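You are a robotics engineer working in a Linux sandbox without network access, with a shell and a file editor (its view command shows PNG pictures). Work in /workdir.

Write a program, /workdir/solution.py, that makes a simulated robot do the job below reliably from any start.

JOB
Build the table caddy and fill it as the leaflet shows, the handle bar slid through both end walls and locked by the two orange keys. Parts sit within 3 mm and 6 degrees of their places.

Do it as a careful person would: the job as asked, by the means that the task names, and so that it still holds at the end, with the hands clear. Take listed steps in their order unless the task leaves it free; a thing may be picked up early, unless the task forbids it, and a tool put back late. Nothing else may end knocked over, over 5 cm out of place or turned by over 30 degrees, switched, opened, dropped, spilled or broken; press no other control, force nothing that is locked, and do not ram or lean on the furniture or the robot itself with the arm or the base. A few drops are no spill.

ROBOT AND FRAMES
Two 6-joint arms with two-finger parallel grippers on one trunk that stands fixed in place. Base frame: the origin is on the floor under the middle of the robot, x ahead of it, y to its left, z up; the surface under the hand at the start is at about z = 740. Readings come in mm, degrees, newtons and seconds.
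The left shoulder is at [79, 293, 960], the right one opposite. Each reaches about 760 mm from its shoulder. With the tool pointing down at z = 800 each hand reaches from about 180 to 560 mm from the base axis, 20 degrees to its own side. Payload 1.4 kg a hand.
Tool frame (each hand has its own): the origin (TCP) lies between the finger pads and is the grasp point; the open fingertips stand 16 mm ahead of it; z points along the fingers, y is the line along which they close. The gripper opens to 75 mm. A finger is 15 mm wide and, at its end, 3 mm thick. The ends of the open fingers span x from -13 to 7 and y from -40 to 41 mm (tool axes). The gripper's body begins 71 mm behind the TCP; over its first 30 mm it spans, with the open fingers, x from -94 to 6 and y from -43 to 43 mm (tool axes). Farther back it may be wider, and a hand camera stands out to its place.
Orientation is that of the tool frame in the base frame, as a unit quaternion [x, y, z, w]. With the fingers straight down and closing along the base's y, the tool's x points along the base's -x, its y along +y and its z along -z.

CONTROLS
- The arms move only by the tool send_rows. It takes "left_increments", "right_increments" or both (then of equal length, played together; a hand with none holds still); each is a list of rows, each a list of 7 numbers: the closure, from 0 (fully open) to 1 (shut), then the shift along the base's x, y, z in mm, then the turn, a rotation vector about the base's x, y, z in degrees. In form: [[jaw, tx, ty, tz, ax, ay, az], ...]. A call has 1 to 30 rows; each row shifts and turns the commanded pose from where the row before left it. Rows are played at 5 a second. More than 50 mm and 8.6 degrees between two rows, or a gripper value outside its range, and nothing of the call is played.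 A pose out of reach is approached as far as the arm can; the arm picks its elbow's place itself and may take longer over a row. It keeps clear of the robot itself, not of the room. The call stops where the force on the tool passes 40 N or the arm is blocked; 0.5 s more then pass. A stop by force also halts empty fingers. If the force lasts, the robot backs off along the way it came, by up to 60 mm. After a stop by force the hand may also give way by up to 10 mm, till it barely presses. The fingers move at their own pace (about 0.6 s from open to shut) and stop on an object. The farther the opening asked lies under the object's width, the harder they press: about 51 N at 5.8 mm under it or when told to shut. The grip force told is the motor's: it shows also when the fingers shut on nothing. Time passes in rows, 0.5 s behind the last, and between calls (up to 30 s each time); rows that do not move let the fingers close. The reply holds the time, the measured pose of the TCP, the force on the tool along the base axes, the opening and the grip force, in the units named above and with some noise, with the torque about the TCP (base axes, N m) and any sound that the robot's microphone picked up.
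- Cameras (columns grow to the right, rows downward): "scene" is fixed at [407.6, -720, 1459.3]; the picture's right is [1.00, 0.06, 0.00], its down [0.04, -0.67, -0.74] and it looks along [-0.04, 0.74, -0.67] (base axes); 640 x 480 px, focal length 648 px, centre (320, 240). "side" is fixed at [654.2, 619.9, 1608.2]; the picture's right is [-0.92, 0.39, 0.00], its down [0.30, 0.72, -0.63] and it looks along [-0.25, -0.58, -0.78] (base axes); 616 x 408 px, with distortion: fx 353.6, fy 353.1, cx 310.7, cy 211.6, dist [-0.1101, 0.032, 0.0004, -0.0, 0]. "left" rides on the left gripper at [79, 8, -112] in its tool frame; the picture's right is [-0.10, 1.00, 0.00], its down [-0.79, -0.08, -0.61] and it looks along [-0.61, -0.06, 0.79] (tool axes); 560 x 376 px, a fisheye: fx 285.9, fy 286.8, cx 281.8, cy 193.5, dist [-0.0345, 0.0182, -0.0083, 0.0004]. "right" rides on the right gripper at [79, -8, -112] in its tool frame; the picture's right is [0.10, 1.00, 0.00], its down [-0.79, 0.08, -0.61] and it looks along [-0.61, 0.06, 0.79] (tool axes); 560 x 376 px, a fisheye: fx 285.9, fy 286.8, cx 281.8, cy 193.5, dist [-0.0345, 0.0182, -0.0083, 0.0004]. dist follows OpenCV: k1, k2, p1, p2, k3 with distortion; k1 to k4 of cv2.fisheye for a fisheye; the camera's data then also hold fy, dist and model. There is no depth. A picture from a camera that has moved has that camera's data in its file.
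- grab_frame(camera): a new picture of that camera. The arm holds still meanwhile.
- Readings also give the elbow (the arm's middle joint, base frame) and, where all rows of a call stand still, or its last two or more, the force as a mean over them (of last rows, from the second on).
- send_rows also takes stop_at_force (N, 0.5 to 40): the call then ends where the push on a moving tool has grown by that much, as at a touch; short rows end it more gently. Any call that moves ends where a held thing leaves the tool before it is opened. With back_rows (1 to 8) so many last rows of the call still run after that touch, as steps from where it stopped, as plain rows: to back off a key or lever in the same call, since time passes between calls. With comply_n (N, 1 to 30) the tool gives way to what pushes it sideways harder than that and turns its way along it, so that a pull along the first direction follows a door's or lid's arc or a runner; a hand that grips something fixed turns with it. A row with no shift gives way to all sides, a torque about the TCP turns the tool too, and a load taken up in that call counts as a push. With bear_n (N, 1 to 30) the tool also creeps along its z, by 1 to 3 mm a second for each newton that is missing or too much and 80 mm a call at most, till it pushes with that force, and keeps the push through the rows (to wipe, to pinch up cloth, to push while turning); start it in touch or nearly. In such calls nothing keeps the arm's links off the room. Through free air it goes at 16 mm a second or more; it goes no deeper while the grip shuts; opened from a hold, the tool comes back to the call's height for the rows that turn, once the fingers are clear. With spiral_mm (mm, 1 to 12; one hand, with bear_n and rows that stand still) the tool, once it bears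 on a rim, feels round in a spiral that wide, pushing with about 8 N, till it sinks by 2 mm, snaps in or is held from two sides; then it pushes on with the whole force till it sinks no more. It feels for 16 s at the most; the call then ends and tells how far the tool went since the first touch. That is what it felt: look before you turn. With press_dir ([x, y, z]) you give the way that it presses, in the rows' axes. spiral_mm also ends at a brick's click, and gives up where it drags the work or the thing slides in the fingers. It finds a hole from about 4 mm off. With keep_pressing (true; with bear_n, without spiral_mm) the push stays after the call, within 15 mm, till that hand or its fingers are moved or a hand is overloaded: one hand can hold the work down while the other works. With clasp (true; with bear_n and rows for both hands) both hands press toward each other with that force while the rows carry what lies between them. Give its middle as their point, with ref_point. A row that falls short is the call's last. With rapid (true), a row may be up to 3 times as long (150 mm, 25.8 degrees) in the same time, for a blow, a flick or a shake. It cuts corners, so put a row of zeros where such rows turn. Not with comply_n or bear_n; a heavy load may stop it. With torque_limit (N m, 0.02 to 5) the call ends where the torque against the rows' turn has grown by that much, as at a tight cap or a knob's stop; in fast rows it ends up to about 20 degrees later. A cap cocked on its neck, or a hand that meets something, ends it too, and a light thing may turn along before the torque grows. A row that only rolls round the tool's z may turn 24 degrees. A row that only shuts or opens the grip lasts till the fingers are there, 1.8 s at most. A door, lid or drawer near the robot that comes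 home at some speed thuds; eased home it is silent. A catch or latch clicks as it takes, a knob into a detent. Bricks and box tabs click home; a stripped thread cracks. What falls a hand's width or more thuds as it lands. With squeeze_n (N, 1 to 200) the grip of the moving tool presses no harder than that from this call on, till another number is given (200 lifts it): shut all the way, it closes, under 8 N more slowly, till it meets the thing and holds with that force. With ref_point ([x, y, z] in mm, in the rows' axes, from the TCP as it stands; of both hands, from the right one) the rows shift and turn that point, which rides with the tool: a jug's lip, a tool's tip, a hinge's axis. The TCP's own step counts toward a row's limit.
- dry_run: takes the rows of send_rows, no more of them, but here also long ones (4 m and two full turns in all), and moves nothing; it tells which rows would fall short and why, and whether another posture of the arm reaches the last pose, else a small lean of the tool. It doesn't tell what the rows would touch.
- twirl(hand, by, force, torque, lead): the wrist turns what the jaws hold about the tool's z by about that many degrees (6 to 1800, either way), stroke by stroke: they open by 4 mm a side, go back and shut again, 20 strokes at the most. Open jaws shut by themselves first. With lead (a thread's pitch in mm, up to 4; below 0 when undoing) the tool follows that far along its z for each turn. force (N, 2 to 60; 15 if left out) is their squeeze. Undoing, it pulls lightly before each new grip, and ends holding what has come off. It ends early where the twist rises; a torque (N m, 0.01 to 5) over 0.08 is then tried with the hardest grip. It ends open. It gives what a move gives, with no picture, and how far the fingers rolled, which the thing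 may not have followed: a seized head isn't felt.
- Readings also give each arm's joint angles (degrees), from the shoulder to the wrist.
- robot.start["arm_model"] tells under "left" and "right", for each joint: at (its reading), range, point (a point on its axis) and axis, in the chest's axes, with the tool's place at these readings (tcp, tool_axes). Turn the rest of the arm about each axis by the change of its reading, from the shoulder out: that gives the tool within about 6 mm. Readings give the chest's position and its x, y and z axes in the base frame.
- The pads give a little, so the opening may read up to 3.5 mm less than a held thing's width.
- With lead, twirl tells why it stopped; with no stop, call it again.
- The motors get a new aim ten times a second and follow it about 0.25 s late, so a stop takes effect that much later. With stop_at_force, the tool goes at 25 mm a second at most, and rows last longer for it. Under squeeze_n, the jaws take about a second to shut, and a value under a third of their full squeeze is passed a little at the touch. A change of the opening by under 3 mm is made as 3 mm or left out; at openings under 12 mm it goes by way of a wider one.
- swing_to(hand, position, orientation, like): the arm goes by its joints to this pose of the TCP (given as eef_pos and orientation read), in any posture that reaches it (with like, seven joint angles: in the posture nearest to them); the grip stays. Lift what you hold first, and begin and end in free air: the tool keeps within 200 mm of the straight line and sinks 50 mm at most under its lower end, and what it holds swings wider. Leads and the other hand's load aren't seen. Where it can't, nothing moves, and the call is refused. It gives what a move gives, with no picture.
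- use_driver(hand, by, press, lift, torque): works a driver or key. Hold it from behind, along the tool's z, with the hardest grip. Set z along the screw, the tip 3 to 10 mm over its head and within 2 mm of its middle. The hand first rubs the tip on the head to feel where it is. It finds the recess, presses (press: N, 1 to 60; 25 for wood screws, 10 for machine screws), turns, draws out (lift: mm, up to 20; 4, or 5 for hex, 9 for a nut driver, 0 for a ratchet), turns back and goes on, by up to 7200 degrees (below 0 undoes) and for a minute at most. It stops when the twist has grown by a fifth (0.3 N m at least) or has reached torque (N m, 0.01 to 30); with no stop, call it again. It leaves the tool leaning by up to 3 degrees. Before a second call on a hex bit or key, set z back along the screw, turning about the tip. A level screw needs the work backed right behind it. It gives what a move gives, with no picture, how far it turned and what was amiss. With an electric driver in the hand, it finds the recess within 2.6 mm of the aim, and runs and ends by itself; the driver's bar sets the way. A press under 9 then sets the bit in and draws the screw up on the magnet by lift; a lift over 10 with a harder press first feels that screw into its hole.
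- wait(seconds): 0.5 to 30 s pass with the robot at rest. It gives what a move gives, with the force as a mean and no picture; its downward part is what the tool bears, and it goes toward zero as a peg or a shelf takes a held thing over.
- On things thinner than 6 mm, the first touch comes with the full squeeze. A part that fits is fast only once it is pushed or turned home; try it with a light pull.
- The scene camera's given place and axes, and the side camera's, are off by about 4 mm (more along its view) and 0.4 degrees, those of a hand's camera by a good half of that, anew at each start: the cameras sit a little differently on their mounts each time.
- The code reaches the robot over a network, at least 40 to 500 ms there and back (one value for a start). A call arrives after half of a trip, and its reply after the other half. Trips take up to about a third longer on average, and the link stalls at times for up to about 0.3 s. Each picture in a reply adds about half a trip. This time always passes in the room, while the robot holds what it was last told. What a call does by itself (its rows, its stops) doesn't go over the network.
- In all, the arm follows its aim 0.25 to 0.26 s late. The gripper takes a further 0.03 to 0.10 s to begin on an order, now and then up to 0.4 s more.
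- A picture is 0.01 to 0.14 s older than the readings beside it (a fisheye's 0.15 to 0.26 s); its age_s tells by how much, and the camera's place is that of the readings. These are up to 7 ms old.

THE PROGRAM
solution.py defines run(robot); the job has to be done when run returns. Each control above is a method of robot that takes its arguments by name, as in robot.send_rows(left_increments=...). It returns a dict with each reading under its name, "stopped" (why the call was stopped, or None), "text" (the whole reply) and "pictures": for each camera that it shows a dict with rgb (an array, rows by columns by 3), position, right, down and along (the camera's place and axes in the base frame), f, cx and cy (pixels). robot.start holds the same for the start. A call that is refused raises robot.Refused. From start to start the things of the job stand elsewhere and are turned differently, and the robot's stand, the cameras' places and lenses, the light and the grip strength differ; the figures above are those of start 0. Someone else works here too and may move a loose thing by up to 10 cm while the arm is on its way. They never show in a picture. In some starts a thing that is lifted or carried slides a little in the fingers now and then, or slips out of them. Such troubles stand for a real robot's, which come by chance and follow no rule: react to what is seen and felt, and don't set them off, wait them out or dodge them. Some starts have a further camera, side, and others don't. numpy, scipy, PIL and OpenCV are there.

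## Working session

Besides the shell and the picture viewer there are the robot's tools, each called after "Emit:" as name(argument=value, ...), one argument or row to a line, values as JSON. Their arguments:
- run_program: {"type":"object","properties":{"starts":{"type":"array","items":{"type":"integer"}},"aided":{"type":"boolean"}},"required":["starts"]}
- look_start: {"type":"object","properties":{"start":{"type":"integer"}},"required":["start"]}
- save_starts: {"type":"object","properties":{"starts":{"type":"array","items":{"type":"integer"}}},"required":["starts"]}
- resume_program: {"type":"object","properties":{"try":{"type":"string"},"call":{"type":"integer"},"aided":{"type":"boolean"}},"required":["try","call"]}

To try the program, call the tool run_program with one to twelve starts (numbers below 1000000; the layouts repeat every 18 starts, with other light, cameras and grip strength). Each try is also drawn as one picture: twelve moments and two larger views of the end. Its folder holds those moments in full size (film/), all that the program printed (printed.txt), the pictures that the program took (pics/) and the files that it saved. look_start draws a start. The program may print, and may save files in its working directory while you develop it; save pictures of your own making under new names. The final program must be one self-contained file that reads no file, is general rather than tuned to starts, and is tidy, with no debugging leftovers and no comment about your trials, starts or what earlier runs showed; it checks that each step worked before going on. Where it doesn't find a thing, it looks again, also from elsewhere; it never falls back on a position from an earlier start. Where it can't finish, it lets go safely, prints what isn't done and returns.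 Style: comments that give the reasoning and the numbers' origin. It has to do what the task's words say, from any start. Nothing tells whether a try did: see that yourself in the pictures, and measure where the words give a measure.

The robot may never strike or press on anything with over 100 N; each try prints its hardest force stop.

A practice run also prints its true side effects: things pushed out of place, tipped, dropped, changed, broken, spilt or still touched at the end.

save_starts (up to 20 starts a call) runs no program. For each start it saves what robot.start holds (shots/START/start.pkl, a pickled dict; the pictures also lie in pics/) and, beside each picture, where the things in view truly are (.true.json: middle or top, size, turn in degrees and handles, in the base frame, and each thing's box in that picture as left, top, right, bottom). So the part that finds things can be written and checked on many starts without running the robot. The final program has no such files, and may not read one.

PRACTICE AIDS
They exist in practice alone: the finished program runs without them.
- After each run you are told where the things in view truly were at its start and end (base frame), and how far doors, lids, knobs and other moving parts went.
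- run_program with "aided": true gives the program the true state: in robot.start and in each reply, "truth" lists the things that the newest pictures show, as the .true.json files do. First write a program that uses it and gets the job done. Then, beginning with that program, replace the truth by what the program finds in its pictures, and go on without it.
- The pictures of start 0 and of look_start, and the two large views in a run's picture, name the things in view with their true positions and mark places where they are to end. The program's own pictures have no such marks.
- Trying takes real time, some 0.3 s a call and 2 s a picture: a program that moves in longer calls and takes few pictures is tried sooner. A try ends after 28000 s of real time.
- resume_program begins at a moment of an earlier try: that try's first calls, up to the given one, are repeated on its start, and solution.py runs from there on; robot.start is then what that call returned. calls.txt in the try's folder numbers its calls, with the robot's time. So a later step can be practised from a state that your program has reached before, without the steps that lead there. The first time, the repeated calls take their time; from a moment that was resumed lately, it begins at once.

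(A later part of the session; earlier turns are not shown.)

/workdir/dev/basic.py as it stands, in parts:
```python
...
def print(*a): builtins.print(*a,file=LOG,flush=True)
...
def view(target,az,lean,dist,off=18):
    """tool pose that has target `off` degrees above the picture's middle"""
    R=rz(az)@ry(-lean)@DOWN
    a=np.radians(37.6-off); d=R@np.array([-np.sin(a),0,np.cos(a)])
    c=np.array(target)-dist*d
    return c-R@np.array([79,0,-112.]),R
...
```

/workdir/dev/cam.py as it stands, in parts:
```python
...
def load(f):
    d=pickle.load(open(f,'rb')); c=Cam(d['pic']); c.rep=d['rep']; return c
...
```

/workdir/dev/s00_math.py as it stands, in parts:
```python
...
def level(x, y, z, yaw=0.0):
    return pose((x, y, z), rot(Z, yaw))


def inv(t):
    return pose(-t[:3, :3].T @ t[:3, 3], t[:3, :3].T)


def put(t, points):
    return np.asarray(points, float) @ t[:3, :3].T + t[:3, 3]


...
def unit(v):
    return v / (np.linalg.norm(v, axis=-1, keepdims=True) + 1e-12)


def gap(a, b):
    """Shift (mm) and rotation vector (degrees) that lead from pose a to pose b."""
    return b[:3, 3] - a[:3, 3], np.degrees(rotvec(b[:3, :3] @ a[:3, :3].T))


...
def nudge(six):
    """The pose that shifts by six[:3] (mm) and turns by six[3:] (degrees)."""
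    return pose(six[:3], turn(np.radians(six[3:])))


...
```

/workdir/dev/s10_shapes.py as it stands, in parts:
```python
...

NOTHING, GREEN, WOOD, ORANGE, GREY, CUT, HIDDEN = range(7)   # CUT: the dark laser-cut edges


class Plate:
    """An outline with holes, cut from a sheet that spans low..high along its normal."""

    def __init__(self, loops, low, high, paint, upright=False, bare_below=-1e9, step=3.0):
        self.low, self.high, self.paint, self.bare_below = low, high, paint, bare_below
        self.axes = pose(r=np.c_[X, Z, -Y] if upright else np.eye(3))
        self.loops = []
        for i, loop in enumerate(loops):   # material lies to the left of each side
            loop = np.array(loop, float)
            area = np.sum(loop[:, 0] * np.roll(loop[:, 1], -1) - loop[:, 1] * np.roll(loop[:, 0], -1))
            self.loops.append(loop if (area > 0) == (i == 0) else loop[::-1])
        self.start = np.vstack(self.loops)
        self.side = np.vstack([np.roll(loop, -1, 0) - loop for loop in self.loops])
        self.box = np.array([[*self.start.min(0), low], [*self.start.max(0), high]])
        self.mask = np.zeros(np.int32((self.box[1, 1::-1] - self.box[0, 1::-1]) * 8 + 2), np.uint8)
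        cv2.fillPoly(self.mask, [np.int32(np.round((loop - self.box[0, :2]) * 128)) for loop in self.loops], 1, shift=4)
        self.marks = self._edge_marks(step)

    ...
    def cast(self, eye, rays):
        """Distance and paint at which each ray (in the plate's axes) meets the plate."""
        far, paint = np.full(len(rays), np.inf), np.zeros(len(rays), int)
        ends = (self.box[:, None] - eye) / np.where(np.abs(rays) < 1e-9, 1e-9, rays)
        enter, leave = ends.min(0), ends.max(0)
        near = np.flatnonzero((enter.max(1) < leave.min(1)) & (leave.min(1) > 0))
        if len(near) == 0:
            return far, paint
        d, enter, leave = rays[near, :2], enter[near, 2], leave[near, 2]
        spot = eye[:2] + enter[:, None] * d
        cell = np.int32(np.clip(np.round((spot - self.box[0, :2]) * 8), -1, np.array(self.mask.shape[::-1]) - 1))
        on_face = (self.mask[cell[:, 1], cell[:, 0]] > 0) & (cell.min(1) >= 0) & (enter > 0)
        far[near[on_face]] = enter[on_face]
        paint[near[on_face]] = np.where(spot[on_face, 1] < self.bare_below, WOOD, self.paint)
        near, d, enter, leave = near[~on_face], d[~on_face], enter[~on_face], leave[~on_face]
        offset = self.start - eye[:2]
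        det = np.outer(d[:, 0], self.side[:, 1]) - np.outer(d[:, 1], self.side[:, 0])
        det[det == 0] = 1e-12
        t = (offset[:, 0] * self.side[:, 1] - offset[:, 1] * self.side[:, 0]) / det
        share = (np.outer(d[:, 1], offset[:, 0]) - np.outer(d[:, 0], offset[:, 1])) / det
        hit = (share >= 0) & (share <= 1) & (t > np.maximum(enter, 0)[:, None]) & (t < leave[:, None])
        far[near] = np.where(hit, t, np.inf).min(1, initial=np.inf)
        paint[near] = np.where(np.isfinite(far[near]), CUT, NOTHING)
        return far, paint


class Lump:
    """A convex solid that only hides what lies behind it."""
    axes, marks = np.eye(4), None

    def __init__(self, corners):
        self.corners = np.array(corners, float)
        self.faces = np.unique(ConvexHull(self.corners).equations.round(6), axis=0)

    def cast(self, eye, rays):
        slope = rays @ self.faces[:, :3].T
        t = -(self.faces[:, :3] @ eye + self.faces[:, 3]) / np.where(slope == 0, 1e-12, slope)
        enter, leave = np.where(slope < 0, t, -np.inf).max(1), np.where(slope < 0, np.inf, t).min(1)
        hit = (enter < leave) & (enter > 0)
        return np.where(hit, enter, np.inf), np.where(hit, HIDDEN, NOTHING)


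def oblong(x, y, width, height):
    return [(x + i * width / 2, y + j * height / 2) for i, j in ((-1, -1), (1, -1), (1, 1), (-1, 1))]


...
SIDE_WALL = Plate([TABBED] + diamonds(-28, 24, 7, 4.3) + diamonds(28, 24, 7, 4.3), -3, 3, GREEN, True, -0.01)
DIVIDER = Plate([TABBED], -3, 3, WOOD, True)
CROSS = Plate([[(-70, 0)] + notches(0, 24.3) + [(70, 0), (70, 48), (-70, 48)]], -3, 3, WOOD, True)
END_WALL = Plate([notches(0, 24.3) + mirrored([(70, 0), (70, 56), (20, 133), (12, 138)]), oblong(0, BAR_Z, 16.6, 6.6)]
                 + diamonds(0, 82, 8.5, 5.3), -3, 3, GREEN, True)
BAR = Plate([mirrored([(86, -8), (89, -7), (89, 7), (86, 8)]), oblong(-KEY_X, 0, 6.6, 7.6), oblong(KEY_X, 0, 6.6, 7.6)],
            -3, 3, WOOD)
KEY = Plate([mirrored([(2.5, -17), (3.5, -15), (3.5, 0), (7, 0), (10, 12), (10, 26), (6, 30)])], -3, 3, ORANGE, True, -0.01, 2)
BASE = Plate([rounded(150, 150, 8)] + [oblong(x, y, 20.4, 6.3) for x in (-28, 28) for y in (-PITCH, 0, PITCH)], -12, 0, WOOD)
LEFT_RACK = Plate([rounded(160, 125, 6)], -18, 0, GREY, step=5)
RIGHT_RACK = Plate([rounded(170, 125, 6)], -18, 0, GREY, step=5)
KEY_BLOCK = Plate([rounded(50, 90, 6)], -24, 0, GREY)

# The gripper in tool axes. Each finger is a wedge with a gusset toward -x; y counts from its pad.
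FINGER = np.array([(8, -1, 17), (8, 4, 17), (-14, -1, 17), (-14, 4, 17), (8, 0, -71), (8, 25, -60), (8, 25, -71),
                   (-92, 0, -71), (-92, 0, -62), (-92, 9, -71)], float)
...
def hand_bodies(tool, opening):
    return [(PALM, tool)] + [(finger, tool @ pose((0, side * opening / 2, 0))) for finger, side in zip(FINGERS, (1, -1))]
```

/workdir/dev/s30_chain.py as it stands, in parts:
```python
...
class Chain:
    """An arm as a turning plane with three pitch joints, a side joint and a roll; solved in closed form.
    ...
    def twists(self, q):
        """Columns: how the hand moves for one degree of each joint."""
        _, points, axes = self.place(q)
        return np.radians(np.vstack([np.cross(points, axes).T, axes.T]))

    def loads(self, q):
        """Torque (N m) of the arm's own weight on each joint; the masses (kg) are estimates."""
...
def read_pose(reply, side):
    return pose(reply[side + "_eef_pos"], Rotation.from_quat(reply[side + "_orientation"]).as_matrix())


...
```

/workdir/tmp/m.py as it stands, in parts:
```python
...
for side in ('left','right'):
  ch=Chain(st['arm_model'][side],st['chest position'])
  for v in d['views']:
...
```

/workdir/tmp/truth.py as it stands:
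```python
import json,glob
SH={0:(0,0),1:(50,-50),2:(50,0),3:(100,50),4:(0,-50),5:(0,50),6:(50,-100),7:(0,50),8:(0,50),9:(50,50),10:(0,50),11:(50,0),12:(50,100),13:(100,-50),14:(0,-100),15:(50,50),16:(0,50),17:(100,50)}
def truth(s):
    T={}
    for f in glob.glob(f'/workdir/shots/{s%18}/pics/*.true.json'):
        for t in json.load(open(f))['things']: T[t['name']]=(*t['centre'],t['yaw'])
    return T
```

```bash
cd /workdir; export OMP_NUM_THREADS=1
python - <<'E'
import re
p='/workdir/dev/s10_shapes.py'; s=open(p).read()
s=s.replace('''NOTHING, GREEN, WOOD, ORANGE, GREY, CUT, HIDDEN = range(7)   # CUT: the dark laser-cut edges
''','''# Paints. CUT: the dark laser-cut edges; HIDDEN: the robot itself.
NOTHING, GREEN, WOOD, ORANGE, GREY, CUT, RED, YELLOW, BLACK, WHITE, HIDDEN = range(11)


class Shape:
    """What all shapes share: their convex hull, to keep clear of. Axes: the frame they are drawn in."""
    axes, marks = np.eye(4), None

    def wrap_up(self, corners):
        self.corners = np.array(corners, float)
        self.box = np.array([self.corners.min(0), self.corners.max(0)])
        self.faces = np.unique(ConvexHull(self.corners).equations.round(6), axis=0)
        self.slants = self.faces[np.abs(self.faces[:, :3]).max(1) < 0.999]

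    def distance(self, points):
        """A close lower bound on each point's distance from the hull; negative inside."""
        beyond = np.maximum(self.box[0] - points, points - self.box[1])
        far = np.linalg.norm(np.maximum(beyond, 0), axis=1) + np.minimum(beyond.max(1), 0)
        return np.maximum(far, (points @ self.slants[:, :3].T + self.slants[:, 3]).max(1, initial=-np.inf))

    def crossings(self, eye, rays):
        """Which rays pass through the box, and where they enter and leave it along each axis."""
        ends = (self.box[:, None] - eye) / np.where(np.abs(rays) < 1e-9, 1e-9, rays)
        enter, leave = ends.min(0), ends.max(0)
        near = np.flatnonzero((enter.max(1) < leave.min(1)) & (leave.min(1) > 0))
        return near, enter[near], leave[near]
''')
s=s.replace('class Plate:','class Plate(Shape):')
s=s.replace('''        self.box = np.array([[*self.start.min(0), low], [*self.start.max(0), high]])
''','''        self.wrap_up([(*corner, height) for corner in self.loops[0] for height in (low, high)])
''')
s=s.replace('''        ends = (self.box[:, None] - eye) / np.where(np.abs(rays) < 1e-9, 1e-9, rays)
        enter, leave = ends.min(0), ends.max(0)
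        near = np.flatnonzero((enter.max(1) < leave.min(1)) & (leave.min(1) > 0))
        if len(near) == 0:
            return far, paint
        d, enter, leave = rays[near, :2], enter[near, 2], leave[near, 2]
''','''        near, enter, leave = self.crossings(eye, rays)
        if len(near) == 0:
            return far, paint
        d, enter, leave = rays[near, :2], enter[:, 2], leave[:, 2]
''')
a=s.index('class Lump:'); b=s.index('def oblong')
s=s[:a]+'''class Lump(Shape):
    """A convex solid."""

    def __init__(self, corners, paint=HIDDEN):
        self.paint = paint
        self.wrap_up(corners)

    def cast(self, eye, rays):
        far = np.full(len(rays), np.inf)
        near = self.crossings(eye, rays)[0]
        slope = rays[near] @ self.faces[:, :3].T
        t = -(self.faces[:, :3] @ eye + self.faces[:, 3]) / np.where(slope == 0, 1e-12, slope)
        enter, leave = np.where(slope < 0, t, -np.inf).max(1), np.where(slope < 0, np.inf, t).min(1)
        far[near] = np.where((enter < leave) & (enter > 0), enter, np.inf)
        return far, np.where(np.isfinite(far), self.paint, NOTHING)

    def outline_marks(self, step=3.0):
        """Points along all edges, in Plate's form; they show where one of the edge's two faces is turned away."""
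        hull, marks = ConvexHull(self.corners), []
        for i, others in enumerate(hull.neighbors):
            for j in others[others > i]:
                if hull.equations[i, :3] @ hull.equations[j, :3] < 0.9999:
                    a, b = self.corners[np.intersect1d(hull.simplices[i], hull.simplices[j])]
                    count = max(1, round(np.linalg.norm(b - a) / step))
                    marks += [[*(a + (b - a) * (k + 0.5) / count), *unit(b - a), *hull.equations[i, :3], *hull.equations[j, :3],
                               self.paint, -1] for k in range(count)]
        return np.array(marks)


class Bottle(Shape):
    """A stack of convex round pieces, each given by (radius, height) pairs. The second is the cap."""

    def __init__(self, profiles, paint):
        self.profiles, self.paint = profiles, paint
        ring = np.radians(np.arange(0, 360, 15))
        self.pieces = [Lump([(r * np.cos(a), r * np.sin(a), z) for r, z in profile for a in ring], paint) for profile in profiles]
        self.marks = np.vstack([piece.outline_marks(4.0) for piece in self.pieces])
        self.wrap_up(np.vstack([piece.corners for piece in self.pieces]))

    def cast(self, eye, rays):
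        far = np.min([piece.cast(eye, rays)[0] for piece in self.pieces], 0)
        return far, np.where(np.isfinite(far), self.paint, NOTHING)

    def distance(self, points):
        radius, height = np.hypot(points[:, 0], points[:, 1]), points[:, 2]
        beyond = np.array([[radius - max(r for r, _ in profile), np.maximum(profile[0][1] - height, height - profile[-1][1])]
                           for profile in self.profiles])
        return (np.linalg.norm(np.maximum(beyond, 0), axis=1) + np.minimum(beyond.max(1), 0)).min(0)


'''+s[b:]
s=s.replace('''
# The gripper in tool axes.''','''SHAKER = [[(21, 0), (21, 60), (16, 66)], [(17, 66), (17, 76), (12, 80), (5, 81)]]
SQUEEZER = [[(21, 0), (21, 68), (14, 76)], [(15, 76), (15, 86)], [(5, 86), (2, 102)]]

# The gripper in tool axes.''')
open(p,'w').write(s)
E
cat > dev/s20_view.py <<'E'
from s10_shapes import *

# ---------------------------------------------------------------- pictures and edges

TABLE = 740.0
# Which blend of red, green and blue falls across an edge: greenness, yellowness, brightness. The first
# two are nil for both the cut edges and the table, so a thin strip of cut edge doesn't mislead them.
SIGNS = np.float32([(-1, 1, 0), (1, 0, -1), (1 / 3, 1 / 3, 1 / 3)])


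def soft(value, none, full):
    return np.clip((value - none) / (full - none), 0, 1)


class View:
    """One picture with its lens, and how well each pixel matches each paint."""

    def __init__(self, picture):
        self.told = pose(picture["position"], Rotation.from_matrix(
            np.c_[picture["right"], picture["down"], picture["along"]]).as_matrix())
        self.pose = self.told
        self.focal = np.array([picture["f"], picture.get("fy", picture["f"])], float)
        self.centre = np.array([picture["cx"], picture["cy"]], float)
        self.dist = np.r_[picture.get("dist", []), np.zeros(5)][:5]
        self.fisheye = picture.get("model") == "fisheye"
        self.raw = np.asarray(picture["rgb"])[..., :3].astype(np.float32)
        self.size = np.array(self.raw.shape[1::-1])
        self.judge_colours()

    def pixels(self, points):
        p = (np.asarray(points, float) - self.pose[:3, 3]) @ self.pose[:3, :3]
        k = self.dist
        if self.fisheye:
            radius = np.hypot(p[..., 0], p[..., 1]) + 1e-9
            angle = np.arctan2(radius, p[..., 2])
            a2 = np.minimum(angle, 1.3) ** 2
            flat = p[..., :2] * (angle * (1 + a2 * (k[0] + a2 * (k[1] + a2 * (k[2] + a2 * k[3])))) / radius)[..., None]
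        else:
            flat = p[..., :2] / np.maximum(p[..., 2:], 1e-3)
            r2 = np.minimum(np.sum(flat ** 2, -1, keepdims=True), 1.5)
            flat = flat * (1 + r2 * (k[0] + r2 * (k[1] + r2 * k[4])))
        return flat * self.focal + self.centre

    def rays(self, pixels):
        flat = (np.asarray(pixels, float) - self.centre) / self.focal
        seen = np.linalg.norm(flat, axis=-1, keepdims=True) + 1e-9
        a, k = seen, self.dist
        for _ in range(5):
            a2 = a * a
            a = seen / (1 + a2 * (k[0] + a2 * (k[1] + a2 * ((k[2] + a2 * k[3]) if self.fisheye else k[4]))))
        angle = a if self.fisheye else np.arctan(a)
        return np.concatenate([flat / seen * np.sin(angle), np.cos(angle)], -1) @ self.pose[:3, :3].T

    def inside(self, pixels, margin=4):
        # a fisheye's picture ends in a circle of about 300 px
        return (np.all((pixels > margin) & (pixels < self.size - 1 - margin), -1)
                & (np.linalg.norm(pixels - self.centre, axis=-1) < (290 if self.fisheye else 1e4)))

    def table_colour(self):
        """The brightest and bluest third of what lies where the table should be: wood and floor are yellower."""
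        spots = self.pixels(np.stack(np.meshgrid(np.arange(290, 640, 5.0), np.arange(-450, 450, 5.0), TABLE), -1).reshape(-1, 3))
        spots = np.int32(spots[self.inside(spots)])
        colours = (self.raw[spots[:, 1], spots[:, 0]] if len(spots) > 100 else self.raw[::4, ::4].reshape(-1, 3)) + 1
        pale = colours.min(1)
        return np.median(colours[pale >= np.percentile(pale, 70)], 0)

    def judge_colours(self):
        self.image = self.raw / np.float32(self.table_colour())
        red, green, blue = cv2.split(cv2.GaussianBlur(self.image, (0, 0), 0.6) + 0.02)
        self.warm, self.cool, self.bright = warm, cool, bright = np.log(red / green), np.log(blue / green), green
        neutral = soft(np.abs(warm), 0.25, 0.15) * soft(np.abs(cool), 0.25, 0.15)
        self.match = np.zeros((HIDDEN + 1,) + green.shape, np.float32)
        self.match[GREEN] = soft(warm, -0.1, -0.3)
        self.match[WOOD] = soft(cool, -0.2, -0.35) * soft(warm, -0.05, 0.05) * soft(warm, 0.5, 0.35) * soft(bright, 0.1, 0.18)
        self.match[ORANGE] = soft(cool, -0.3, -0.5) * soft(warm, 0.3, 0.45) * soft(bright, 0.06, 0.12)
        self.match[GREY] = neutral * soft(bright, 0.12, 0.2) * soft(bright, 0.75, 0.6)
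        self.match[CUT] = soft(bright, 0.36, 0.24) * soft(warm, -0.2, -0.05)
        self.match[RED] = soft(warm, 0.5, 0.8) * soft(cool, -0.45, -0.3)
        self.match[YELLOW] = soft(cool, -0.6, -0.9) * soft(warm, 0.55, 0.4) * soft(warm, -0.1, 0.0)
        self.match[BLACK] = neutral * soft(bright, 0.55, 0.42)
        self.match[WHITE] = neutral * soft(bright, 0.3, 0.45)

    def lookup(self, maps, which, pixels):
        cell = np.int32(np.clip(pixels + 0.5, 0, self.size - 1))
        return maps[which, cell[..., 1], cell[..., 0]]

    def cast(self, bodies, rays):
        """Distance and paint of the nearest body along each ray."""
        far, paint = np.full(len(rays), np.inf), np.zeros(len(rays), int)
        for shape, place in bodies:
            back = inv(place @ shape.axes)
            distance, colour = shape.cast(put(back, self.pose[:3, 3]), rays @ back[:3, :3].T)
            nearer = distance < far
            far[nearer], paint[nearer] = distance[nearer], colour[nearer]
        return far, paint

    def edges(self, bodies, count=None):
        """The edge points of the first `count` bodies that should show: body, place, direction, paint, sign."""
        eye, found = self.pose[:3, 3], [np.zeros((0, 11))]
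        for index, (shape, place) in enumerate(bodies[:count]):
            if shape.marks is None:
                continue
            frame, marks = place @ shape.axes, shape.marks
            sight = unit(put(inv(frame), eye) - marks[:, :3])
            face, flank = np.sum(sight * marks[:, 6:9], 1), np.sum(sight * marks[:, 9:12], 1)
            outline = marks[:, 13] < 0
            shown = np.where(outline, face * flank < 0, (face > 0) | (flank > 0))
            paint = np.where(outline | (face > 0), marks[:, 12], CUT)
            # a step from the edge onto the face that shows
            inward = -np.where((face > 0)[:, None], marks[:, 9:12], marks[:, 6:9])
            found.append(np.c_[np.full(len(marks), index), put(frame, marks[:, :3]), marks[:, 3:6] @ frame[:3, :3].T,
                               inward @ frame[:3, :3].T, paint][shown])
        found = np.vstack(found)
        found = found[self.inside(self.pixels(found[:, 1:4]))]
        points = found[:, 1:4]
        at = self.pixels(points)
        along = self.pixels(points + found[:, 4:7]) - at
        normal = unit(np.c_[along[:, 1], -along[:, 0]])
        normal *= -np.sign(np.sum(normal * (self.pixels(points + 0.1 * found[:, 7:10]) - at), 1))[:, None]
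        probes = at + np.array([-0.4, -1.8, 0.6, 1.8])[:, None, None] * normal
        far, paints = (a.reshape(4, -1) for a in self.cast(bodies, self.rays(probes.reshape(-1, 2))))
        paint, distance = found[:, 10].astype(int), np.linalg.norm(points - eye, axis=1)
        clear = ((np.abs(far[0] - distance) < np.where(paint > CUT, 12, 6)) & (paints[0] == paint) & (paints[1] == paint)
                 & (far[2] > distance - 3) & (np.linalg.norm(along, axis=1) > 0.25)
                 & np.all((paints[2:] != paint) & (paints[2:] != HIDDEN), 0))
        sign = np.select([paint == GREEN, (paint == WOOD) | (paint == ORANGE), paint > CUT], [0, 1, -1], 2)
        sense = np.where((paint == CUT) | ((paint == GREY) & (paints[3] == NOTHING)), -1.0, 1.0)
        clear &= (sign < 2) | ((paints[2] == paints[3]) & np.isin(paints[3], (NOTHING, CUT)))
        return dict(body=found[clear, 0].astype(int), point=points[clear], at=at[clear], normal=normal[clear],
                    paint=paint[clear], sign=sign[clear], sense=sense[clear])

    def across(self, image, at, normal, steps):
        """Colours along a line across each edge; three lines side by side, against the grain of the picture."""
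        line = np.float32(at[:, None] + steps[:, None] * normal[:, None])
        sideways = np.float32(np.c_[normal[:, 1], -normal[:, 0]])[:, None]
        return line, sum(cv2.remap(image, line + side * sideways, None, cv2.INTER_LINEAR, borderMode=cv2.BORDER_REPLICATE)
                         for side in (-0.8, 0, 0.8)) / 3

    def seek(self, edges, reach):
        """Search across each edge, `reach` px either way: the offset found and its trust (0..1)."""
        at, normal, paint = edges["at"], edges["normal"], edges["paint"][:, None]
        steps = np.arange(-np.ceil(reach) - 2, np.ceil(reach) + 2.1, 0.5)
        line, colour = self.across(self.image, at, normal, steps)
        change = (colour[:, 2:-6] + colour[:, 3:-5] - colour[:, 5:-3] - colour[:, 6:-2]) / 2
        fall = np.where(edges["sign"][:, None] < 0, np.linalg.norm(change, axis=2) / 1.7,   # any change at a bottle's outline
                        np.sum(change * (SIGNS[edges["sign"]] * edges["sense"][:, None])[:, None], 2))
        match = self.lookup(self.match, paint, line)
        inner = np.maximum(match[:, 1:-7], match[:, :-8])
        outer = np.minimum(match[:, 7:-1], match[:, 8:]) * (paint != WHITE)
        trust = inner * (1 - 0.8 * outer) * soft(fall, 0.008, 0.04)
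        trust[:, 1:-1] *= (fall[:, 1:-1] >= fall[:, :-2]) & (fall[:, 1:-1] > fall[:, 2:])
        trust[:, [0, -1]] = 0
        steps = steps[4:-4]
        best = np.clip(np.argmax(trust * np.sqrt(np.abs(fall)) * np.exp(-(steps / reach) ** 2), 1), 1, len(steps) - 2)
        rows = np.arange(len(at))
        before, peak, after = fall[rows, best - 1], fall[rows, best], fall[rows, best + 1]
        offset = steps[best] + 0.25 * np.clip((after - before) / np.maximum(2 * peak - before - after, 1e-6), -1, 1)
        offset += self.halfway(at + offset[:, None] * normal, normal, np.isin(edges["sign"], (0, 1))) * (paint[:, 0] != WHITE)
        return offset, trust[rows, best] * self.inside(at + offset[:, None] * normal, 2)

    def halfway(self, at, normal, coloured):
        """Where the light is half the inner colour: a lens blurs linear light, which makes bright things look larger."""
        light = self.across(self.image ** 2, at, normal, np.arange(-2.5, 2.6, 0.5))[1]
        inner, outer = light[:, :2].mean(1), light[:, -2:].mean(1)
        share = np.sum(inner * outer, 1) / (np.sum(outer ** 2, 1) + 0.1 * np.sum(inner ** 2, 1) + 1e-9)
        key = inner - np.where(coloured, share, 1)[:, None] * outer
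        part = np.sum((light[:, 2:-2] - outer[:, None]) * key[:, None], 2) / (np.sum((inner - outer) * key, 1)[:, None] + 1e-9)
        return np.clip((np.clip(part, 0, 1).sum(1) - 3.5) * 0.5, -0.8, 0.8)

    def slopes(self, points):
        """How far each point moves in the picture (px) for a twist of its body: points x 2 x 6."""
        at = self.pixels(points)
        push = np.stack([self.pixels(points + 0.1 * axis) - at for axis in (X, Y, Z)], 2) / 0.1
        return np.concatenate([push, np.cross(points[:, None], push)], 2)

    def hunt(self, edges, moves, spread, rng):
        """Random search, narrowing step by step, for where most edges have their paint inside and not outside.

        moves: the points' shifts in the picture (points x 2 x causes) for one sigma of each cause; spread: their size in px."""
        pick = np.unique(np.int32(np.linspace(0, len(moves) - 1, 140)))
        at, out, paint = np.float32(edges["at"][pick]), np.float32(edges["normal"][pick]), edges["paint"][pick]
        moves = np.float32(moves[pick].reshape(-1, moves.shape[2]).T)
        # the steps shrink most along the causes that move the picture most
        power, ways = np.linalg.eigh(moves @ moves.T / len(pick))
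        size = np.sqrt(np.maximum(power, 1e-9))
        tries, width = 1.3 * rng.standard_normal((int(np.clip(150 * spread, 400, 3000)), len(moves))), spread
        while True:
            spots = at + (np.float32(tries) @ moves).reshape(len(tries), -1, 2)
            score = -0.004 * np.sum(tries ** 2, 1)
            for probe in (1.5, np.clip(width / 3, 2.5, 7)):
                score += np.mean(self.lookup(self.match, paint, spots - probe * out)
                                 * (1 - self.lookup(self.match, paint, spots + probe * out)), 1) / 2
            best = tries[np.argsort(-score)[:20]]
            if width < 1.5:
                return best[0]
            width /= 1.8
            steps = rng.standard_normal((500, len(moves))) * np.minimum(0.45 * width / size, 0.5) @ ways.T
            tries = np.vstack([best, best[np.int32(20 * rng.random(500) ** 2)] + steps])
E
cat > dev/s40_belief.py <<'E'
from s30_chain import *

# ---------------------------------------------------------------- what is believed about the scene

EXACT = np.zeros(6)


def flat(mm, degrees):
    """Doubt about something that stands on a level surface."""
    return np.array([mm, mm, 0, 0, 0, degrees], float)


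def free(mm, degrees):
    return np.array([mm] * 3 + [degrees] * 3, float)


class Frame:
    """A pose relative to a parent frame (or to the room), with six uncertain numbers of its own."""

    def __init__(self, belief, name="", shape=None):
        self.belief, self.name, self.shape = belief, name, shape
        self.slot = belief.extend(np.zeros(6), EXACT)
        self.parent, self.anchor = None, None

    def attach(self, parent, local, doubt):
        self.parent, self.anchor = parent, local
        self.belief.renew(self.slot, 0, doubt)
        return self

    def loosen(self, doubt):
        self.belief.cov[self.slot, self.slot] += np.diag(np.square(doubt))

    def known(self):
        return self.anchor is not None and (self.parent is None or self.parent.known())

    def local(self):
        return self.anchor @ nudge(self.belief.x[self.slot])

    def pose(self):
        return self.local() if self.parent is None else self.parent.pose() @ self.local()

    def slopes(self):
        """The frame's twist for each number of the belief."""
        slopes = np.zeros((6, len(self.belief.x))) if self.parent is None else self.parent.slopes()
        slopes[:, self.slot] += twists(self.pose())
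        return slopes

    def doubt(self, other=None):
        """Sigmas of the pose along its own axes, relative to another frame."""
        slopes = np.linalg.solve(twists(self.pose()), self.slopes() - (0 if other is None else other.slopes()))
        return np.sqrt(np.maximum(np.diag(slopes @ self.belief.cov @ slopes.T), 0))


class Belief:
    """A Kalman filter over the arms' errors, the cameras' mounts and the poses of all things."""

    def __init__(self):
        self.x, self.cov = np.zeros(0), np.zeros((0, 0))
        self.rng = np.random.default_rng(0)

    def extend(self, mean, doubt):
        slot = slice(len(self.x), len(self.x) + len(mean))
        self.x, self.cov = np.r_[self.x, mean], np.pad(self.cov, (0, len(mean)))
        self.renew(slot, mean, doubt)
        return slot

    def renew(self, slot, mean, doubt):
        self.x[slot], self.cov[slot], self.cov[:, slot] = mean, 0, 0
        self.cov[slot, slot] = np.diag(np.square(doubt))

    def relate(self, things, camera):
        """Each thing's motion against the camera, along its own axes, for each number of the belief."""
        seen_from = camera.slopes()
        return np.vstack([np.linalg.solve(twists(thing.pose()), thing.slopes() - seen_from) for thing in things])

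    def outline(self, view, camera, things, others):
        """The things' edge points, with how they move in the picture when each thing moves along its axes."""
        view.pose = camera.pose()
        places = [thing.pose() for thing in things]
        edges = view.edges([(thing.shape, place) for thing, place in zip(things, places)] + others(things), len(things))
        slopes, moves = view.slopes(edges["point"]), np.zeros((len(edges["at"]), 2, 6 * len(things)))
        for i, place in enumerate(places):
            rows = edges["body"] == i
            moves[rows, :, 6 * i:6 * i + 6] = slopes[rows] @ twists(place)
        return edges, moves

    def fit(self, view, camera, things, others):
        """Update from one picture, the best known things first. Gives each visible thing's share of edges found.

        others(things) lists all other bodies that may hide something."""
        support = {}
        while True:
            things = [thing for thing in things if thing not in support]
            if not things:
                return support
            edges, moves = self.outline(view, camera, things, others)
            visible = [i for i in range(len(things)) if np.sum(edges["body"] == i) >= 8]
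            if not visible:
                return support
            relation = self.relate(things, camera)
            cov = relation @ self.cov @ relation.T

            def spreads(cov):
                blur = np.sqrt(np.maximum(np.sum(moves @ cov * moves, (1, 2)), 0))
                return {i: np.mean(blur[edges["body"] == i]) for i in visible}

            spread = spreads(cov)
            leader = min(visible, key=lambda i: (spread[i] + 1) / np.sum(edges["body"] == i) ** 0.25)
            own = slice(6 * leader, 6 * leader + 6)
            left = spreads(cov - cov[:, own] @ np.linalg.solve(cov[own, own] + 1e-6 * np.eye(6), cov[own]))
            batch = [things[i] for i in visible if left[i] < 2.0]   # all that is fixed once the leader is
            support.update(self.settle(view, camera, batch, others))

    def settle(self, view, camera, things, others, least=0.3):
        """Fit things that move together. If the picture doesn't bear the fit out, the belief stays as it was."""
        start, count = self.x.copy(), 6 * len(things)
        edges, moves = self.outline(view, camera, things, others)
        relation = self.relate(things, camera)
        cov = relation @ self.cov @ relation.T
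        spread = np.mean(np.sqrt(np.maximum(np.sum(moves @ cov * moves, (1, 2)), 0)))
        if spread > 2 and np.any(edges["paint"] != WHITE):
            power, ways = np.linalg.eigh(cov)
            keep = power > 1e-3
            causes = self.hunt_causes(view, edges, moves @ (ways[:, keep] * np.sqrt(power[keep])), spread)
            self.x = start + self.cov @ relation.T @ (ways[:, keep] / np.sqrt(power[keep])) @ causes
        for reach in (6, 3.5, 2.2, 2) if spread > 1 else (3.5, 2):
            edges, moves = self.outline(view, camera, things, others)
            if len(moves) == 0:
                self.x = start
                return dict.fromkeys(things, 0.0)
            offset, trust = view.seek(edges, reach)
            # Besides the poses, each kind of edge may look a little fat or thin, and each shape is a little off its drawing.
            slopes = np.c_[np.sum(moves * edges["normal"][:, :, None], 1), edges["sign"][:, None] == np.arange(-1, 3)]
            relation = np.vstack([self.relate(things, camera), np.zeros((4, len(start)))])
            cov = relation @ self.cov @ relation.T + np.diag(np.r_[np.tile(free(0.06, 0.05), len(things)), [0.4, 0.2, 0.2, 0.2]] ** 2)
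            prior, step = np.linalg.inv(cov), np.zeros(count + 4)
            moved = relation @ (self.x - start)
            for width in (0.45 * reach, 0.3 * reach, 0.25 * reach, 0.25 * reach):
                weight = trust / (1 + ((offset - slopes @ step) / width) ** 2) / 0.55 ** 2
                after = np.linalg.inv(slopes.T @ (slopes * weight[:, None]) + prior)
                step = after @ (slopes.T @ (weight * offset) - prior @ moved)
            gain = self.cov @ relation.T @ prior
            self.x = start + gain @ (moved + step)
        found = (trust > 0.3) & (np.abs(offset - slopes @ step) < 0.8)
        support = {thing: np.sum(found[edges["body"] == i]) / max(np.sum(edges["body"] == i), 8) for i, thing in enumerate(things)}
        view.fitted.append(dict(edges, found=found, trust=trust, miss=offset - slopes @ step))
        missing = [thing for thing in things if support[thing] < least]
        if missing:
            self.x = start
            rest = [thing for thing in things if thing not in missing]
            support.update(self.settle(view, camera, rest, others) if rest else {})
        else:
            self.cov = self.cov - gain @ (cov - after) @ gain.T
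            self.cov = (self.cov + self.cov.T) / 2
        view.pose = camera.pose()
        return support

    def hunt_causes(self, view, edges, moves, spread):
        return view.hunt(edges, moves, spread, self.rng)


class Linkage:
    """Where an arm's tool truly is: the readings' angles are off by a few degrees, and the wrist sags."""

    def __init__(self, belief, chain):
        self.belief, self.chain, self.q = belief, chain, None
        self.root = Frame(belief).attach(None, pose(chain.root), free(12, 0.7))
        self.offsets = belief.extend(np.zeros(6), np.full(6, 2.8))
        self.sag = belief.extend([0, 0.06, 0, 1, 1, 0], [0, 0.15, 0.4, 0.5, 0.5, 0])   # degrees per N m
        self.play = belief.extend(np.zeros(6), EXACT)

    def known(self):
        return True

    def read(self, q):
        """Take new readings. The gears' play is open again in each joint that moved, and the rest drifts a little."""
        moved = np.full(6, 90.0) if self.q is None else np.abs(q - self.q)
        self.q, belief, keep = q, self.belief, np.exp(-moved / 0.5)
        belief.x[self.play] *= keep
        belief.cov[self.play] *= keep[:, None]
        belief.cov[:, self.play] *= keep
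        belief.cov[self.play, self.play] += np.diag((1 - keep ** 2) * np.array([0.1, 0.06, 0.08, 0.1, 0.15, 0.15]) ** 2)
        belief.cov[self.offsets, self.offsets] += np.eye(6) * 0.01 ** 2 * moved.max() / 10

    def errors(self, q):
        x = self.belief.x
        return x[self.offsets] + x[self.sag] * self.chain.loads(q) + x[self.play]

    def footing(self):
        return self.root.pose() @ pose(-self.chain.root)

    def pose(self, q=None):
        q = self.q if q is None else q
        return self.footing() @ self.chain.place(q + self.errors(q))[0]

    def solve(self, tool):
        """The readings at which the tool truly stands at these poses."""
        true = self.chain.solve(inv(self.footing()) @ tool)
        return true - self.errors(true - self.belief.x[self.offsets])

    def slopes(self):
        footing, slopes = self.footing(), self.root.slopes()
        joints = twists(footing) @ np.diag([1, 1, 1, *np.degrees([1, 1, 1])]) @ self.chain.twists(self.q + self.errors(self.q))
        slopes[:, self.offsets], slopes[:, self.play], slopes[:, self.sag] = joints, joints, joints * self.chain.loads(self.q)
        return slopes
E
sed -i 's/        self.judge_colours()/        self.fitted = []\n        self.judge_colours()/' dev/s20_view.py
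cat > dev/tools.py <<'E'
"""dev only: drawing"""
import pickle
from s20_view import *
def save(f,im): cv2.imwrite(f,np.ascontiguousarray(np.uint8(np.clip(im,0,255))[...,::-1]))
def draw(v,s=2,crop=None,rot180=None,text=''):
    im=cv2.resize(np.uint8(255*(v.raw/255)**.8),None,fx=s,fy=s,interpolation=cv2.INTER_CUBIC)
    def P(p): return tuple(np.int32(np.round(((p+.5)*s-.5)*16)).tolist())
    for e in v.fitted:
        for i,p in enumerate(e['at']):
            c=(0,255,255) if e['found'][i] else (255,0,0) if e['trust'][i]<.3 else (255,0,255)
            cv2.circle(im,P(p),int(6*s),c,-1,cv2.LINE_AA,4)
    if v.fisheye if rot180 is None else rot180: im=np.ascontiguousarray(im[::-1,::-1])
    if crop: im=np.ascontiguousarray(im[int(crop[1]*s):int(crop[3]*s),int(crop[0]*s):int(crop[2]*s)])
    for i,t in enumerate(text.split('\n')): cv2.putText(im,t,(4,16+16*i),0,.5,(255,255,0),1,cv2.LINE_AA)
    return im
def mont(ims,n):
    h=max(i.shape[0] for i in ims); w=max(i.shape[1] for i in ims); M=np.zeros((h*((len(ims)+n-1)//n),w*n,3),np.uint8)
    for j,i in enumerate(ims): M[h*(j//n):h*(j//n)+i.shape[0],w*(j%n):w*(j%n)+i.shape[1]]=i
    return M
def rectify(v,T,ru,rv_,s=6):
    U,V=np.meshgrid(np.arange(ru[0],ru[1],1/s),np.arange(rv_[1],rv_[0],-1/s))
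    uv=np.float32(v.pixels(put(T,np.stack([U,V,0*U],-1))))
    im=np.uint8(255*np.clip(cv2.remap(v.raw,uv,None,cv2.INTER_CUBIC)/255,0,1)**.75)
    for a in range(int(np.ceil(ru[0]/5))*5,int(ru[1]),5):
        x=int(round((a-ru[0])*s))
        if a%10==0: cv2.putText(im,str(a),(x-8,12),0,0.4,(255,0,255),1)
        for b in range(int(np.ceil(rv_[0]/5))*5,int(rv_[1]),5):
            y=int(round((rv_[1]-b)*s)); cv2.circle(im,(x,y),1 if a%10==0 and b%10==0 else 0,(0,255,255),-1)
    for b in range(int(np.ceil(rv_[0]/10))*10,int(rv_[1]),10):
        y=int(round((rv_[1]-b)*s)); cv2.putText(im,str(b),(2,y+4),0,0.4,(255,0,255),1)
    return im
E
cat > tmp/ek.py <<'E'
import sys,pickle,time,glob; sys.path[:0]=['dev','tmp']
from s40_belief import *
from tools import *
from truth import *
np.set_printoptions(precision=2,suppress=True,linewidth=190)
class W:
    def __init__(w,st,s,bottles=True):
        w.b=b=Belief(); dx,dy=SH[s]; T=truth(s); w.things=[]; w.arm={}; w.tool={}; w.cam={}; w.open={}
        def add(n,sh,par,loc,d): t=Frame(b,n,sh).attach(par,loc,d); w.things.append(t); return t
        L=add('lrack',LEFT_RACK,None,level(470+dx,250+dy,758,-90),flat(.3,.1)); R=add('rrack',RIGHT_RACK,None,level(470+dx,-155+dy,758,-90),flat(.3,.1)); K=add('kblock',KEY_BLOCK,None,level(385+dx,-295+dy,764,-90),flat(.3,.1))
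        sd=np.array([.2,.2,.05,.3,.05,.1])
        for n,sh,p,y,z in [('side0',SIDE_WALL,L,-45,0),('div',DIVIDER,L,0,0),('side1',SIDE_WALL,L,45,0),('cross',CROSS,R,-45,-12),('end0',END_WALL,R,0,-12),('end1',END_WALL,R,45,-12),('key0',KEY,K,-22,0),('key1',KEY,K,22,0)]: add(n,sh,p,level(0,y,z),sd)
        t=T['caddy base']; add('base',BASE,None,level(*t[:2],752,t[3]),flat(.5,.5)); t=T['handle bar']; add('bar',BAR,None,level(*t),flat(.5,.5))
        if bottles:
          for n,pr,pa in [('sauce bottle',SQUEEZER,RED),('mustard bottle',SQUEEZER,YELLOW),('salt shaker',SHAKER,WHITE),('pepper shaker',SHAKER,BLACK)]: add(n[:4],Bottle(pr,pa),None,level(*T[n][:2],740),flat(.4,0))
        for side in ('left','right'):
            a=w.arm[side]=Linkage(b,Chain(st['arm_model'][side],st['chest position'])); w.tool[side]=Frame(b)
            w.cam[side]=Frame(b).attach(w.tool[side],inv(read_pose(st,side))@View(st['pictures'][side]).told,free(2.5,.3))
        w.cam['scene']=Frame(b).attach(None,View(st['pictures']['scene']).told,[4,4,6,.4,.4,.4]); w.read(st)
    def read(w,rep):
        for side,a in w.arm.items():
            a.read(a.chain.solve(read_pose(rep,side))); w.tool[side].attach(a,np.eye(4),free(.15,.08)); w.open[side]=rep[side+'_gripper_width']
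    def others(w,things): return [(t.shape,t.pose()) for t in w.things if t not in things]+[x for s in w.arm for x in hand_bodies(w.tool[s].pose(),w.open[s])]
    def look(w,cam,pic):
        v=View(pic); sup=w.b.fit(v,w.cam[cam],w.things,w.others); return v,sup
if __name__=='__main__':
  for s in map(int,sys.argv[1:]):
    d=pickle.load(open(f'runs/009_start{s}/survey.pk','rb')); w=W(d['start'],s); ims=[]
    for x in d['views'][::-1]:
        w.read(x['rep']); t0=time.time(); p0=w.cam[x['cam']].pose(); v,sup=w.look(x['cam'],x['pic']); g=gap(p0,v.pose)
        print(s,x['cam'][:2],'%.1fs'%(time.time()-t0),'d %.1f %.1f'%(np.linalg.norm(g[0]),np.linalg.norm(g[1])),' '.join('%s %d'%(t.name,100*u) for t,u in sup.items()))
        ims.append(draw(v,1.2,(0,100,560,376) if v.fisheye else (40,100,600,376)))
    save('tmp/a.png',mont(ims,3))
E
python tmp/ek.py 3 4 8
```

```text
3 ri 0.6s d 4.0 2.7 lrack 98 rrack 81 kblock 100 side0 70 div 96 side1 60 cross 80 end0 56 end1 62 key0 100 key1 100 base 75 bar 87 sauc 77 must 76 salt 75
3 le 0.6s d 7.5 3.8 lrack 98 rrack 97 kblock 99 side0 66 div 97 side1 71 cross 78 end0 65 end1 78 key0 88 key1 88 base 72 bar 85 sauc 93 must 56 salt 78
3 ri 0.5s d 4.1 0.4 lrack 98 rrack 98 kblock 78 side0 69 div 70 cross 94 end0 81 end1 86 key0 97 key1 100 base 69 bar 71 sauc 89 must 62 salt 83 pepp 61
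3 le 0.5s d 4.5 1.1 lrack 100 rrack 100 kblock 100 side0 71 div 95 side1 66 cross 87 end0 85 end1 76 key1 40 base 72 bar 85 sauc 67 must 44 salt 79 pepp 57
3 ri 0.4s d 0.7 0.2 rrack 98 kblock 96 cross 95 end0 80 key0 100 key1 95 base 69 bar 71 salt 100 pepp 76
3 le 0.4s d 1.4 0.2 lrack 100 rrack 98 kblock 97 side0 80 cross 89 end0 78 end1 68 base 71 bar 89 sauc 92 must 48 salt 86 pepp 71
3 sc 0.6s d 6.8 0.4 lrack 100 rrack 81 kblock 99 side0 57 div 61 side1 89 cross 46 end0 71 end1 86 key0 81 key1 82 base 80 bar 87 sauc 97 must 72 salt 82 pepp 96
3 ri 0.5s d 1.1 0.2 lrack 100 rrack 96 kblock 97 side0 90 div 61 side1 80 cross 92 end0 36 end1 94 key0 100 key1 97 base 82 bar 64 sauc 93 must 72 pepp 68
3 le 0.5s d 1.2 0.2 lrack 100 rrack 96 kblock 100 side0 61 div 90 side1 72 cross 85 key0 93 key1 85 base 70 bar 85 must 52 salt 83 pepp 73
3 ri 0.5s d 0.5 0.3 lrack 95 rrack 68 kblock 77 side0 70 div 94 side1 51 cross 95 end0 82 end1 88 key0 97 key1 97 base 80 bar 88 sauc 89 must 74 pepp 72
3 le 0.8s d 0.9 0.1 lrack 100 rrack 97 side0 62 div 94 side1 84 cross 76 end0 58 end1 12 base 69 bar 78 sauc 91 must 45 pepp 68
4 ri 0.5s d 4.5 4.2 lrack 92 rrack 92 side0 72 div 81 side1 58 cross 88 end0 55 end1 86 base 65 bar 89 kblock 61 key1 100
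4 le 0.6s d 5.9 1.8 lrack 100 rrack 96 kblock 93 side0 71 div 94 side1 62 cross 84 end0 78 end1 68 key0 39 key1 52 base 68 bar 86 must 61 pepp 56
4 ri 0.5s d 3.4 0.8 lrack 96 rrack 100 kblock 97 side0 77 div 74 side1 48 cross 90 end0 58 end1 76 key1 94 base 62 bar 100 sauc 59 must 73 salt 72 pepp 93
4 le 0.3s d 3.3 0.8 lrack 89 rrack 100 side0 62 div 93 side1 62 end0 95 end1 78 base 75 must 54 pepp 100
4 ri 0.5s d 1.9 0.3 lrack 96 rrack 100 kblock 95 side1 75 cross 87 end0 88 end1 92 key0 97 key1 97 base 68 bar 77 sauc 58 salt 72 pepp 89
4 le 0.4s d 1.4 0.1 lrack 98 rrack 100 side0 51 div 86 side1 63 cross 80 end0 85 end1 76 base 75 bar 40 sauc 64 must 63 salt 65 pepp 75
4 sc 1.0s d 2.2 0.5 lrack 79 rrack 80 kblock 100 side0 59 div 67 side1 82 cross 55 end0 68 end1 93 key0 55 key1 19 base 69 bar 92 sauc 85 must 63 salt 70 pepp 78
4 ri 0.5s d 0.9 0.3 lrack 96 rrack 100 kblock 53 side0 76 div 64 side1 67 cross 85 end0 57 end1 92 key0 96 base 58 bar 94 sauc 66 must 68 salt 70 pepp 94
4 le 0.5s d 1.0 0.1 lrack 94 rrack 100 kblock 100 side0 68 div 96 side1 61 cross 87 end0 84 end1 80 key0 41 key1 45 base 65 bar 87 sauc 66 salt 73 pepp 38
4 ri 0.5s d 1.0 0.1 lrack 100 rrack 98 kblock 100 side0 75 div 77 side1 55 cross 84 end0 53 end1 81 key0 100 key1 100 base 69 bar 89 sauc 63 must 80 salt 53 pepp 100
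4 le 0.4s d 0.7 0.1 lrack 100 rrack 96 kblock 94 side0 80 div 92 side1 87 end1 55 key0 82 base 67 bar 80 sauc 48 must 53 salt 72 pepp 61
8 ri 0.4s d 2.7 2.9 lrack 95 rrack 99 kblock 100 side0 75 div 53 side1 50 cross 87 end0 64 end1 79 key1 100 base 72 bar 93 sauc 84 key0 95
8 le 0.5s d 3.1 2.9 lrack 80 rrack 98 kblock 97 side0 62 div 90 side1 60 cross 90 end0 63 end1 63 key0 82 key1 91 base 90 bar 88 sauc 79 must 59
8 ri 0.5s d 1.3 1.1 lrack 95 rrack 100 kblock 92 side0 70 div 68 side1 50 cross 90 end0 55 end1 80 key0 100 key1 100 base 72 bar 99 must 76 salt 83 pepp 84
8 le 0.4s d 4.3 0.7 lrack 93 rrack 94 side0 68 div 92 side1 60 cross 95 end0 92 end1 70 base 77 sauc 81 must 65
8 ri 0.4s d 1.5 0.5 rrack 100 kblock 82 cross 83 end0 38 end1 84 key0 100 key1 100 base 80 bar 90 must 76 salt 87 pepp 85
8 le 0.4s d 1.8 0.2 lrack 100 rrack 98 side0 54 div 77 side1 41 cross 89 end0 96 end1 65 base 76 bar 74 sauc 79 must 60 salt 77 pepp 50
8 sc 0.5s d 5.9 0.5 lrack 74 rrack 78 kblock 100 side0 61 div 73 side1 81 cross 95 end0 91 end1 94 key0 94 key1 86 base 91 bar 77 sauc 81 must 76 salt 94 pepp 91
8 ri 0.5s d 0.5 0.3 lrack 98 rrack 67 kblock 89 side0 75 div 75 side1 59 cross 74 end0 55 end1 81 key0 100 key1 100 base 68 bar 87 must 85 salt 100 pepp 87
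8 le 0.5s d 1.5 0.2 lrack 98 rrack 98 kblock 98 side0 56 div 91 side1 49 cross 82 end0 70 end1 56 key0 79 key1 86 base 72 bar 82 sauc 75 must 52 salt 98 pepp 64
8 ri 0.5s d 0.2 0.2 lrack 100 rrack 98 kblock 94 side0 84 div 80 side1 51 cross 79 end0 73 end1 50 key0 94 key1 100 base 70 bar 84 sauc 91 must 94 pepp 100
8 le 0.5s d 0.5 0.2 lrack 98 rrack 93 kblock 96 side0 55 div 70 side1 47 cross 82 end0 51 end1 61 base 76 bar 82 must 59 salt 85 pepp 50
```

```bash
cd /workdir; export OMP_NUM_THREADS=1
cat > tmp/ek2.py <<'E'
from ek import *
out=[]
for s in range(9):
    d=pickle.load(open(f'runs/009_start{s}/survey.pk','rb')); w=W(d['start'],s)
    for rnd in range(2):
      for x in d['views'][::-1] if rnd==0 else d['views']:
        w.read(x['rep']); v,sup=w.look(x['cam'],x['pic'])
        if rnd: out.append(dict(s=s,cam=x['cam'],pic=x['pic'],pose=v.pose,things={t.name:t.pose() for t in w.things},sup={t.name:u for t,u in sup.items()},tool={k:w.tool[k].pose() for k in w.tool},
            joints={k:put(a.footing(),a.chain.place(a.q+a.errors(a.q))[1]) for k,a in w.arm.items()},q={k:a.q+a.errors(a.q) for k,a in w.arm.items()},foot={k:a.footing() for k,a in w.arm.items()}))
    print(s,w.b.x[w.cam['left'].slot],w.b.x[w.cam['right'].slot],w.cam['left'].doubt(w.tool['left']))
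pickle.dump(out,open('tmp/cal.pk','wb'))
E
python tmp/ek2.py; cat > tmp/bp.py <<'E'
from ek import *
out=pickle.load(open('tmp/cal.pk','rb')); ims=[]
for n in ('sauc','must','pepp','salt'):
    L=[]
    for o in out:
        if o['sup'].get(n,0)>.5:
            d=o['pose'][:3,3]-o['things'][n][:3,3]-[0,0,70]; L.append((np.linalg.norm(d)/o['pic']['f']/np.cos(np.arctan2(d[2],np.hypot(*d[:2]))),o,d))
    for _,o,d in sorted(L,key=lambda t:t[0])[:6]:
        v=View(o['pic']); v.pose=o['pose']; e=unit(d*[1,1,0]); im=rectify(v,pose(o['things'][n][:3,3],np.c_[np.cross(Z,e),Z,e]),(-30,30),(-20,115),4)
        sh=Bottle(SQUEEZER if n in('sauc','must') else SHAKER,RED)
        for pr in sh.profiles:
          for r,z in pr:
            a=np.radians(np.arange(-100,101,10)); P=o['things'][n][:3,3]+r*(np.cos(a)[:,None]*e+np.sin(a)[:,None]*np.cross(Z,e))+z*Z
            ray=P-v.pose[:3,3]; t=((o['things'][n][:3,3]-v.pose[:3,3])@e)/(ray@e); Q=v.pose[:3,3]+ray*t[:,None]-o['things'][n][:3,3]
            for u,h in zip(Q@np.cross(Z,e),Q[:,2]): cv2.circle(im,(int((u+30)*4),int((115-h)*4)),1,(0,255,0),-1)
        ims.append(im)
save('tmp/a.png',mont(ims,8))
E
python tmp/bp.py
```

```text
0 [-0.27  1.79 -0.62 -0.05 -0.29 -0.19] [ 3.36  0.06 -2.52 -0.24 -0.14 -0.3 ] [1.64 1.56 1.66 0.25 0.23 0.25]
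1 [-0.28 -0.29  0.94 -0.04 -0.16 -0.14] [ 1.65  2.19 -0.04 -0.23 -0.02 -0.07] [1.61 1.65 1.68 0.25 0.23 0.25]
2 [ 1.44 -0.03  3.37  0.06 -0.22 -0.18] [-0.68  1.74 -2.87 -0.2  -0.21 -0.09] [1.58 1.61 1.66 0.25 0.23 0.25]
3 [-0.05  0.83  0.12 -0.12 -0.31 -0.19] [ 1.25  0.15 -0.65 -0.07 -0.03 -0.11] [1.68 1.57 1.66 0.25 0.23 0.25]
4 [-0.07  1.55  0.8   0.01 -0.06 -0.03] [ 0.32  0.8  -1.93 -0.22 -0.19 -0.21] [1.68 1.58 1.67 0.25 0.23 0.25]
5 [ 1.13  2.88  2.45  0.18 -0.24 -0.21] [ 0.31  0.68 -2.37 -0.14 -0.24 -0.2 ] [1.62 1.58 1.68 0.25 0.23 0.25]
6 [ 1.94 -0.35 -3.52 -0.08  0.12  0.01] [-1.32  4.27  2.82  0.03 -0.03  0.01] [1.66 1.56 1.63 0.25 0.23 0.25]
7 [ 2.3   0.41 -0.19  0.05 -0.11 -0.16] [ 0.4   2.61 -3.41 -0.06 -0.24 -0.26] [1.62 1.59 1.61 0.25 0.23 0.25]
8 [ 0.24  1.08  2.29  0.07 -0.38 -0.32] [ 1.49  1.52 -0.32 -0.05 -0.32 -0.3 ] [1.49 1.57 1.64 0.25 0.22 0.25]
```

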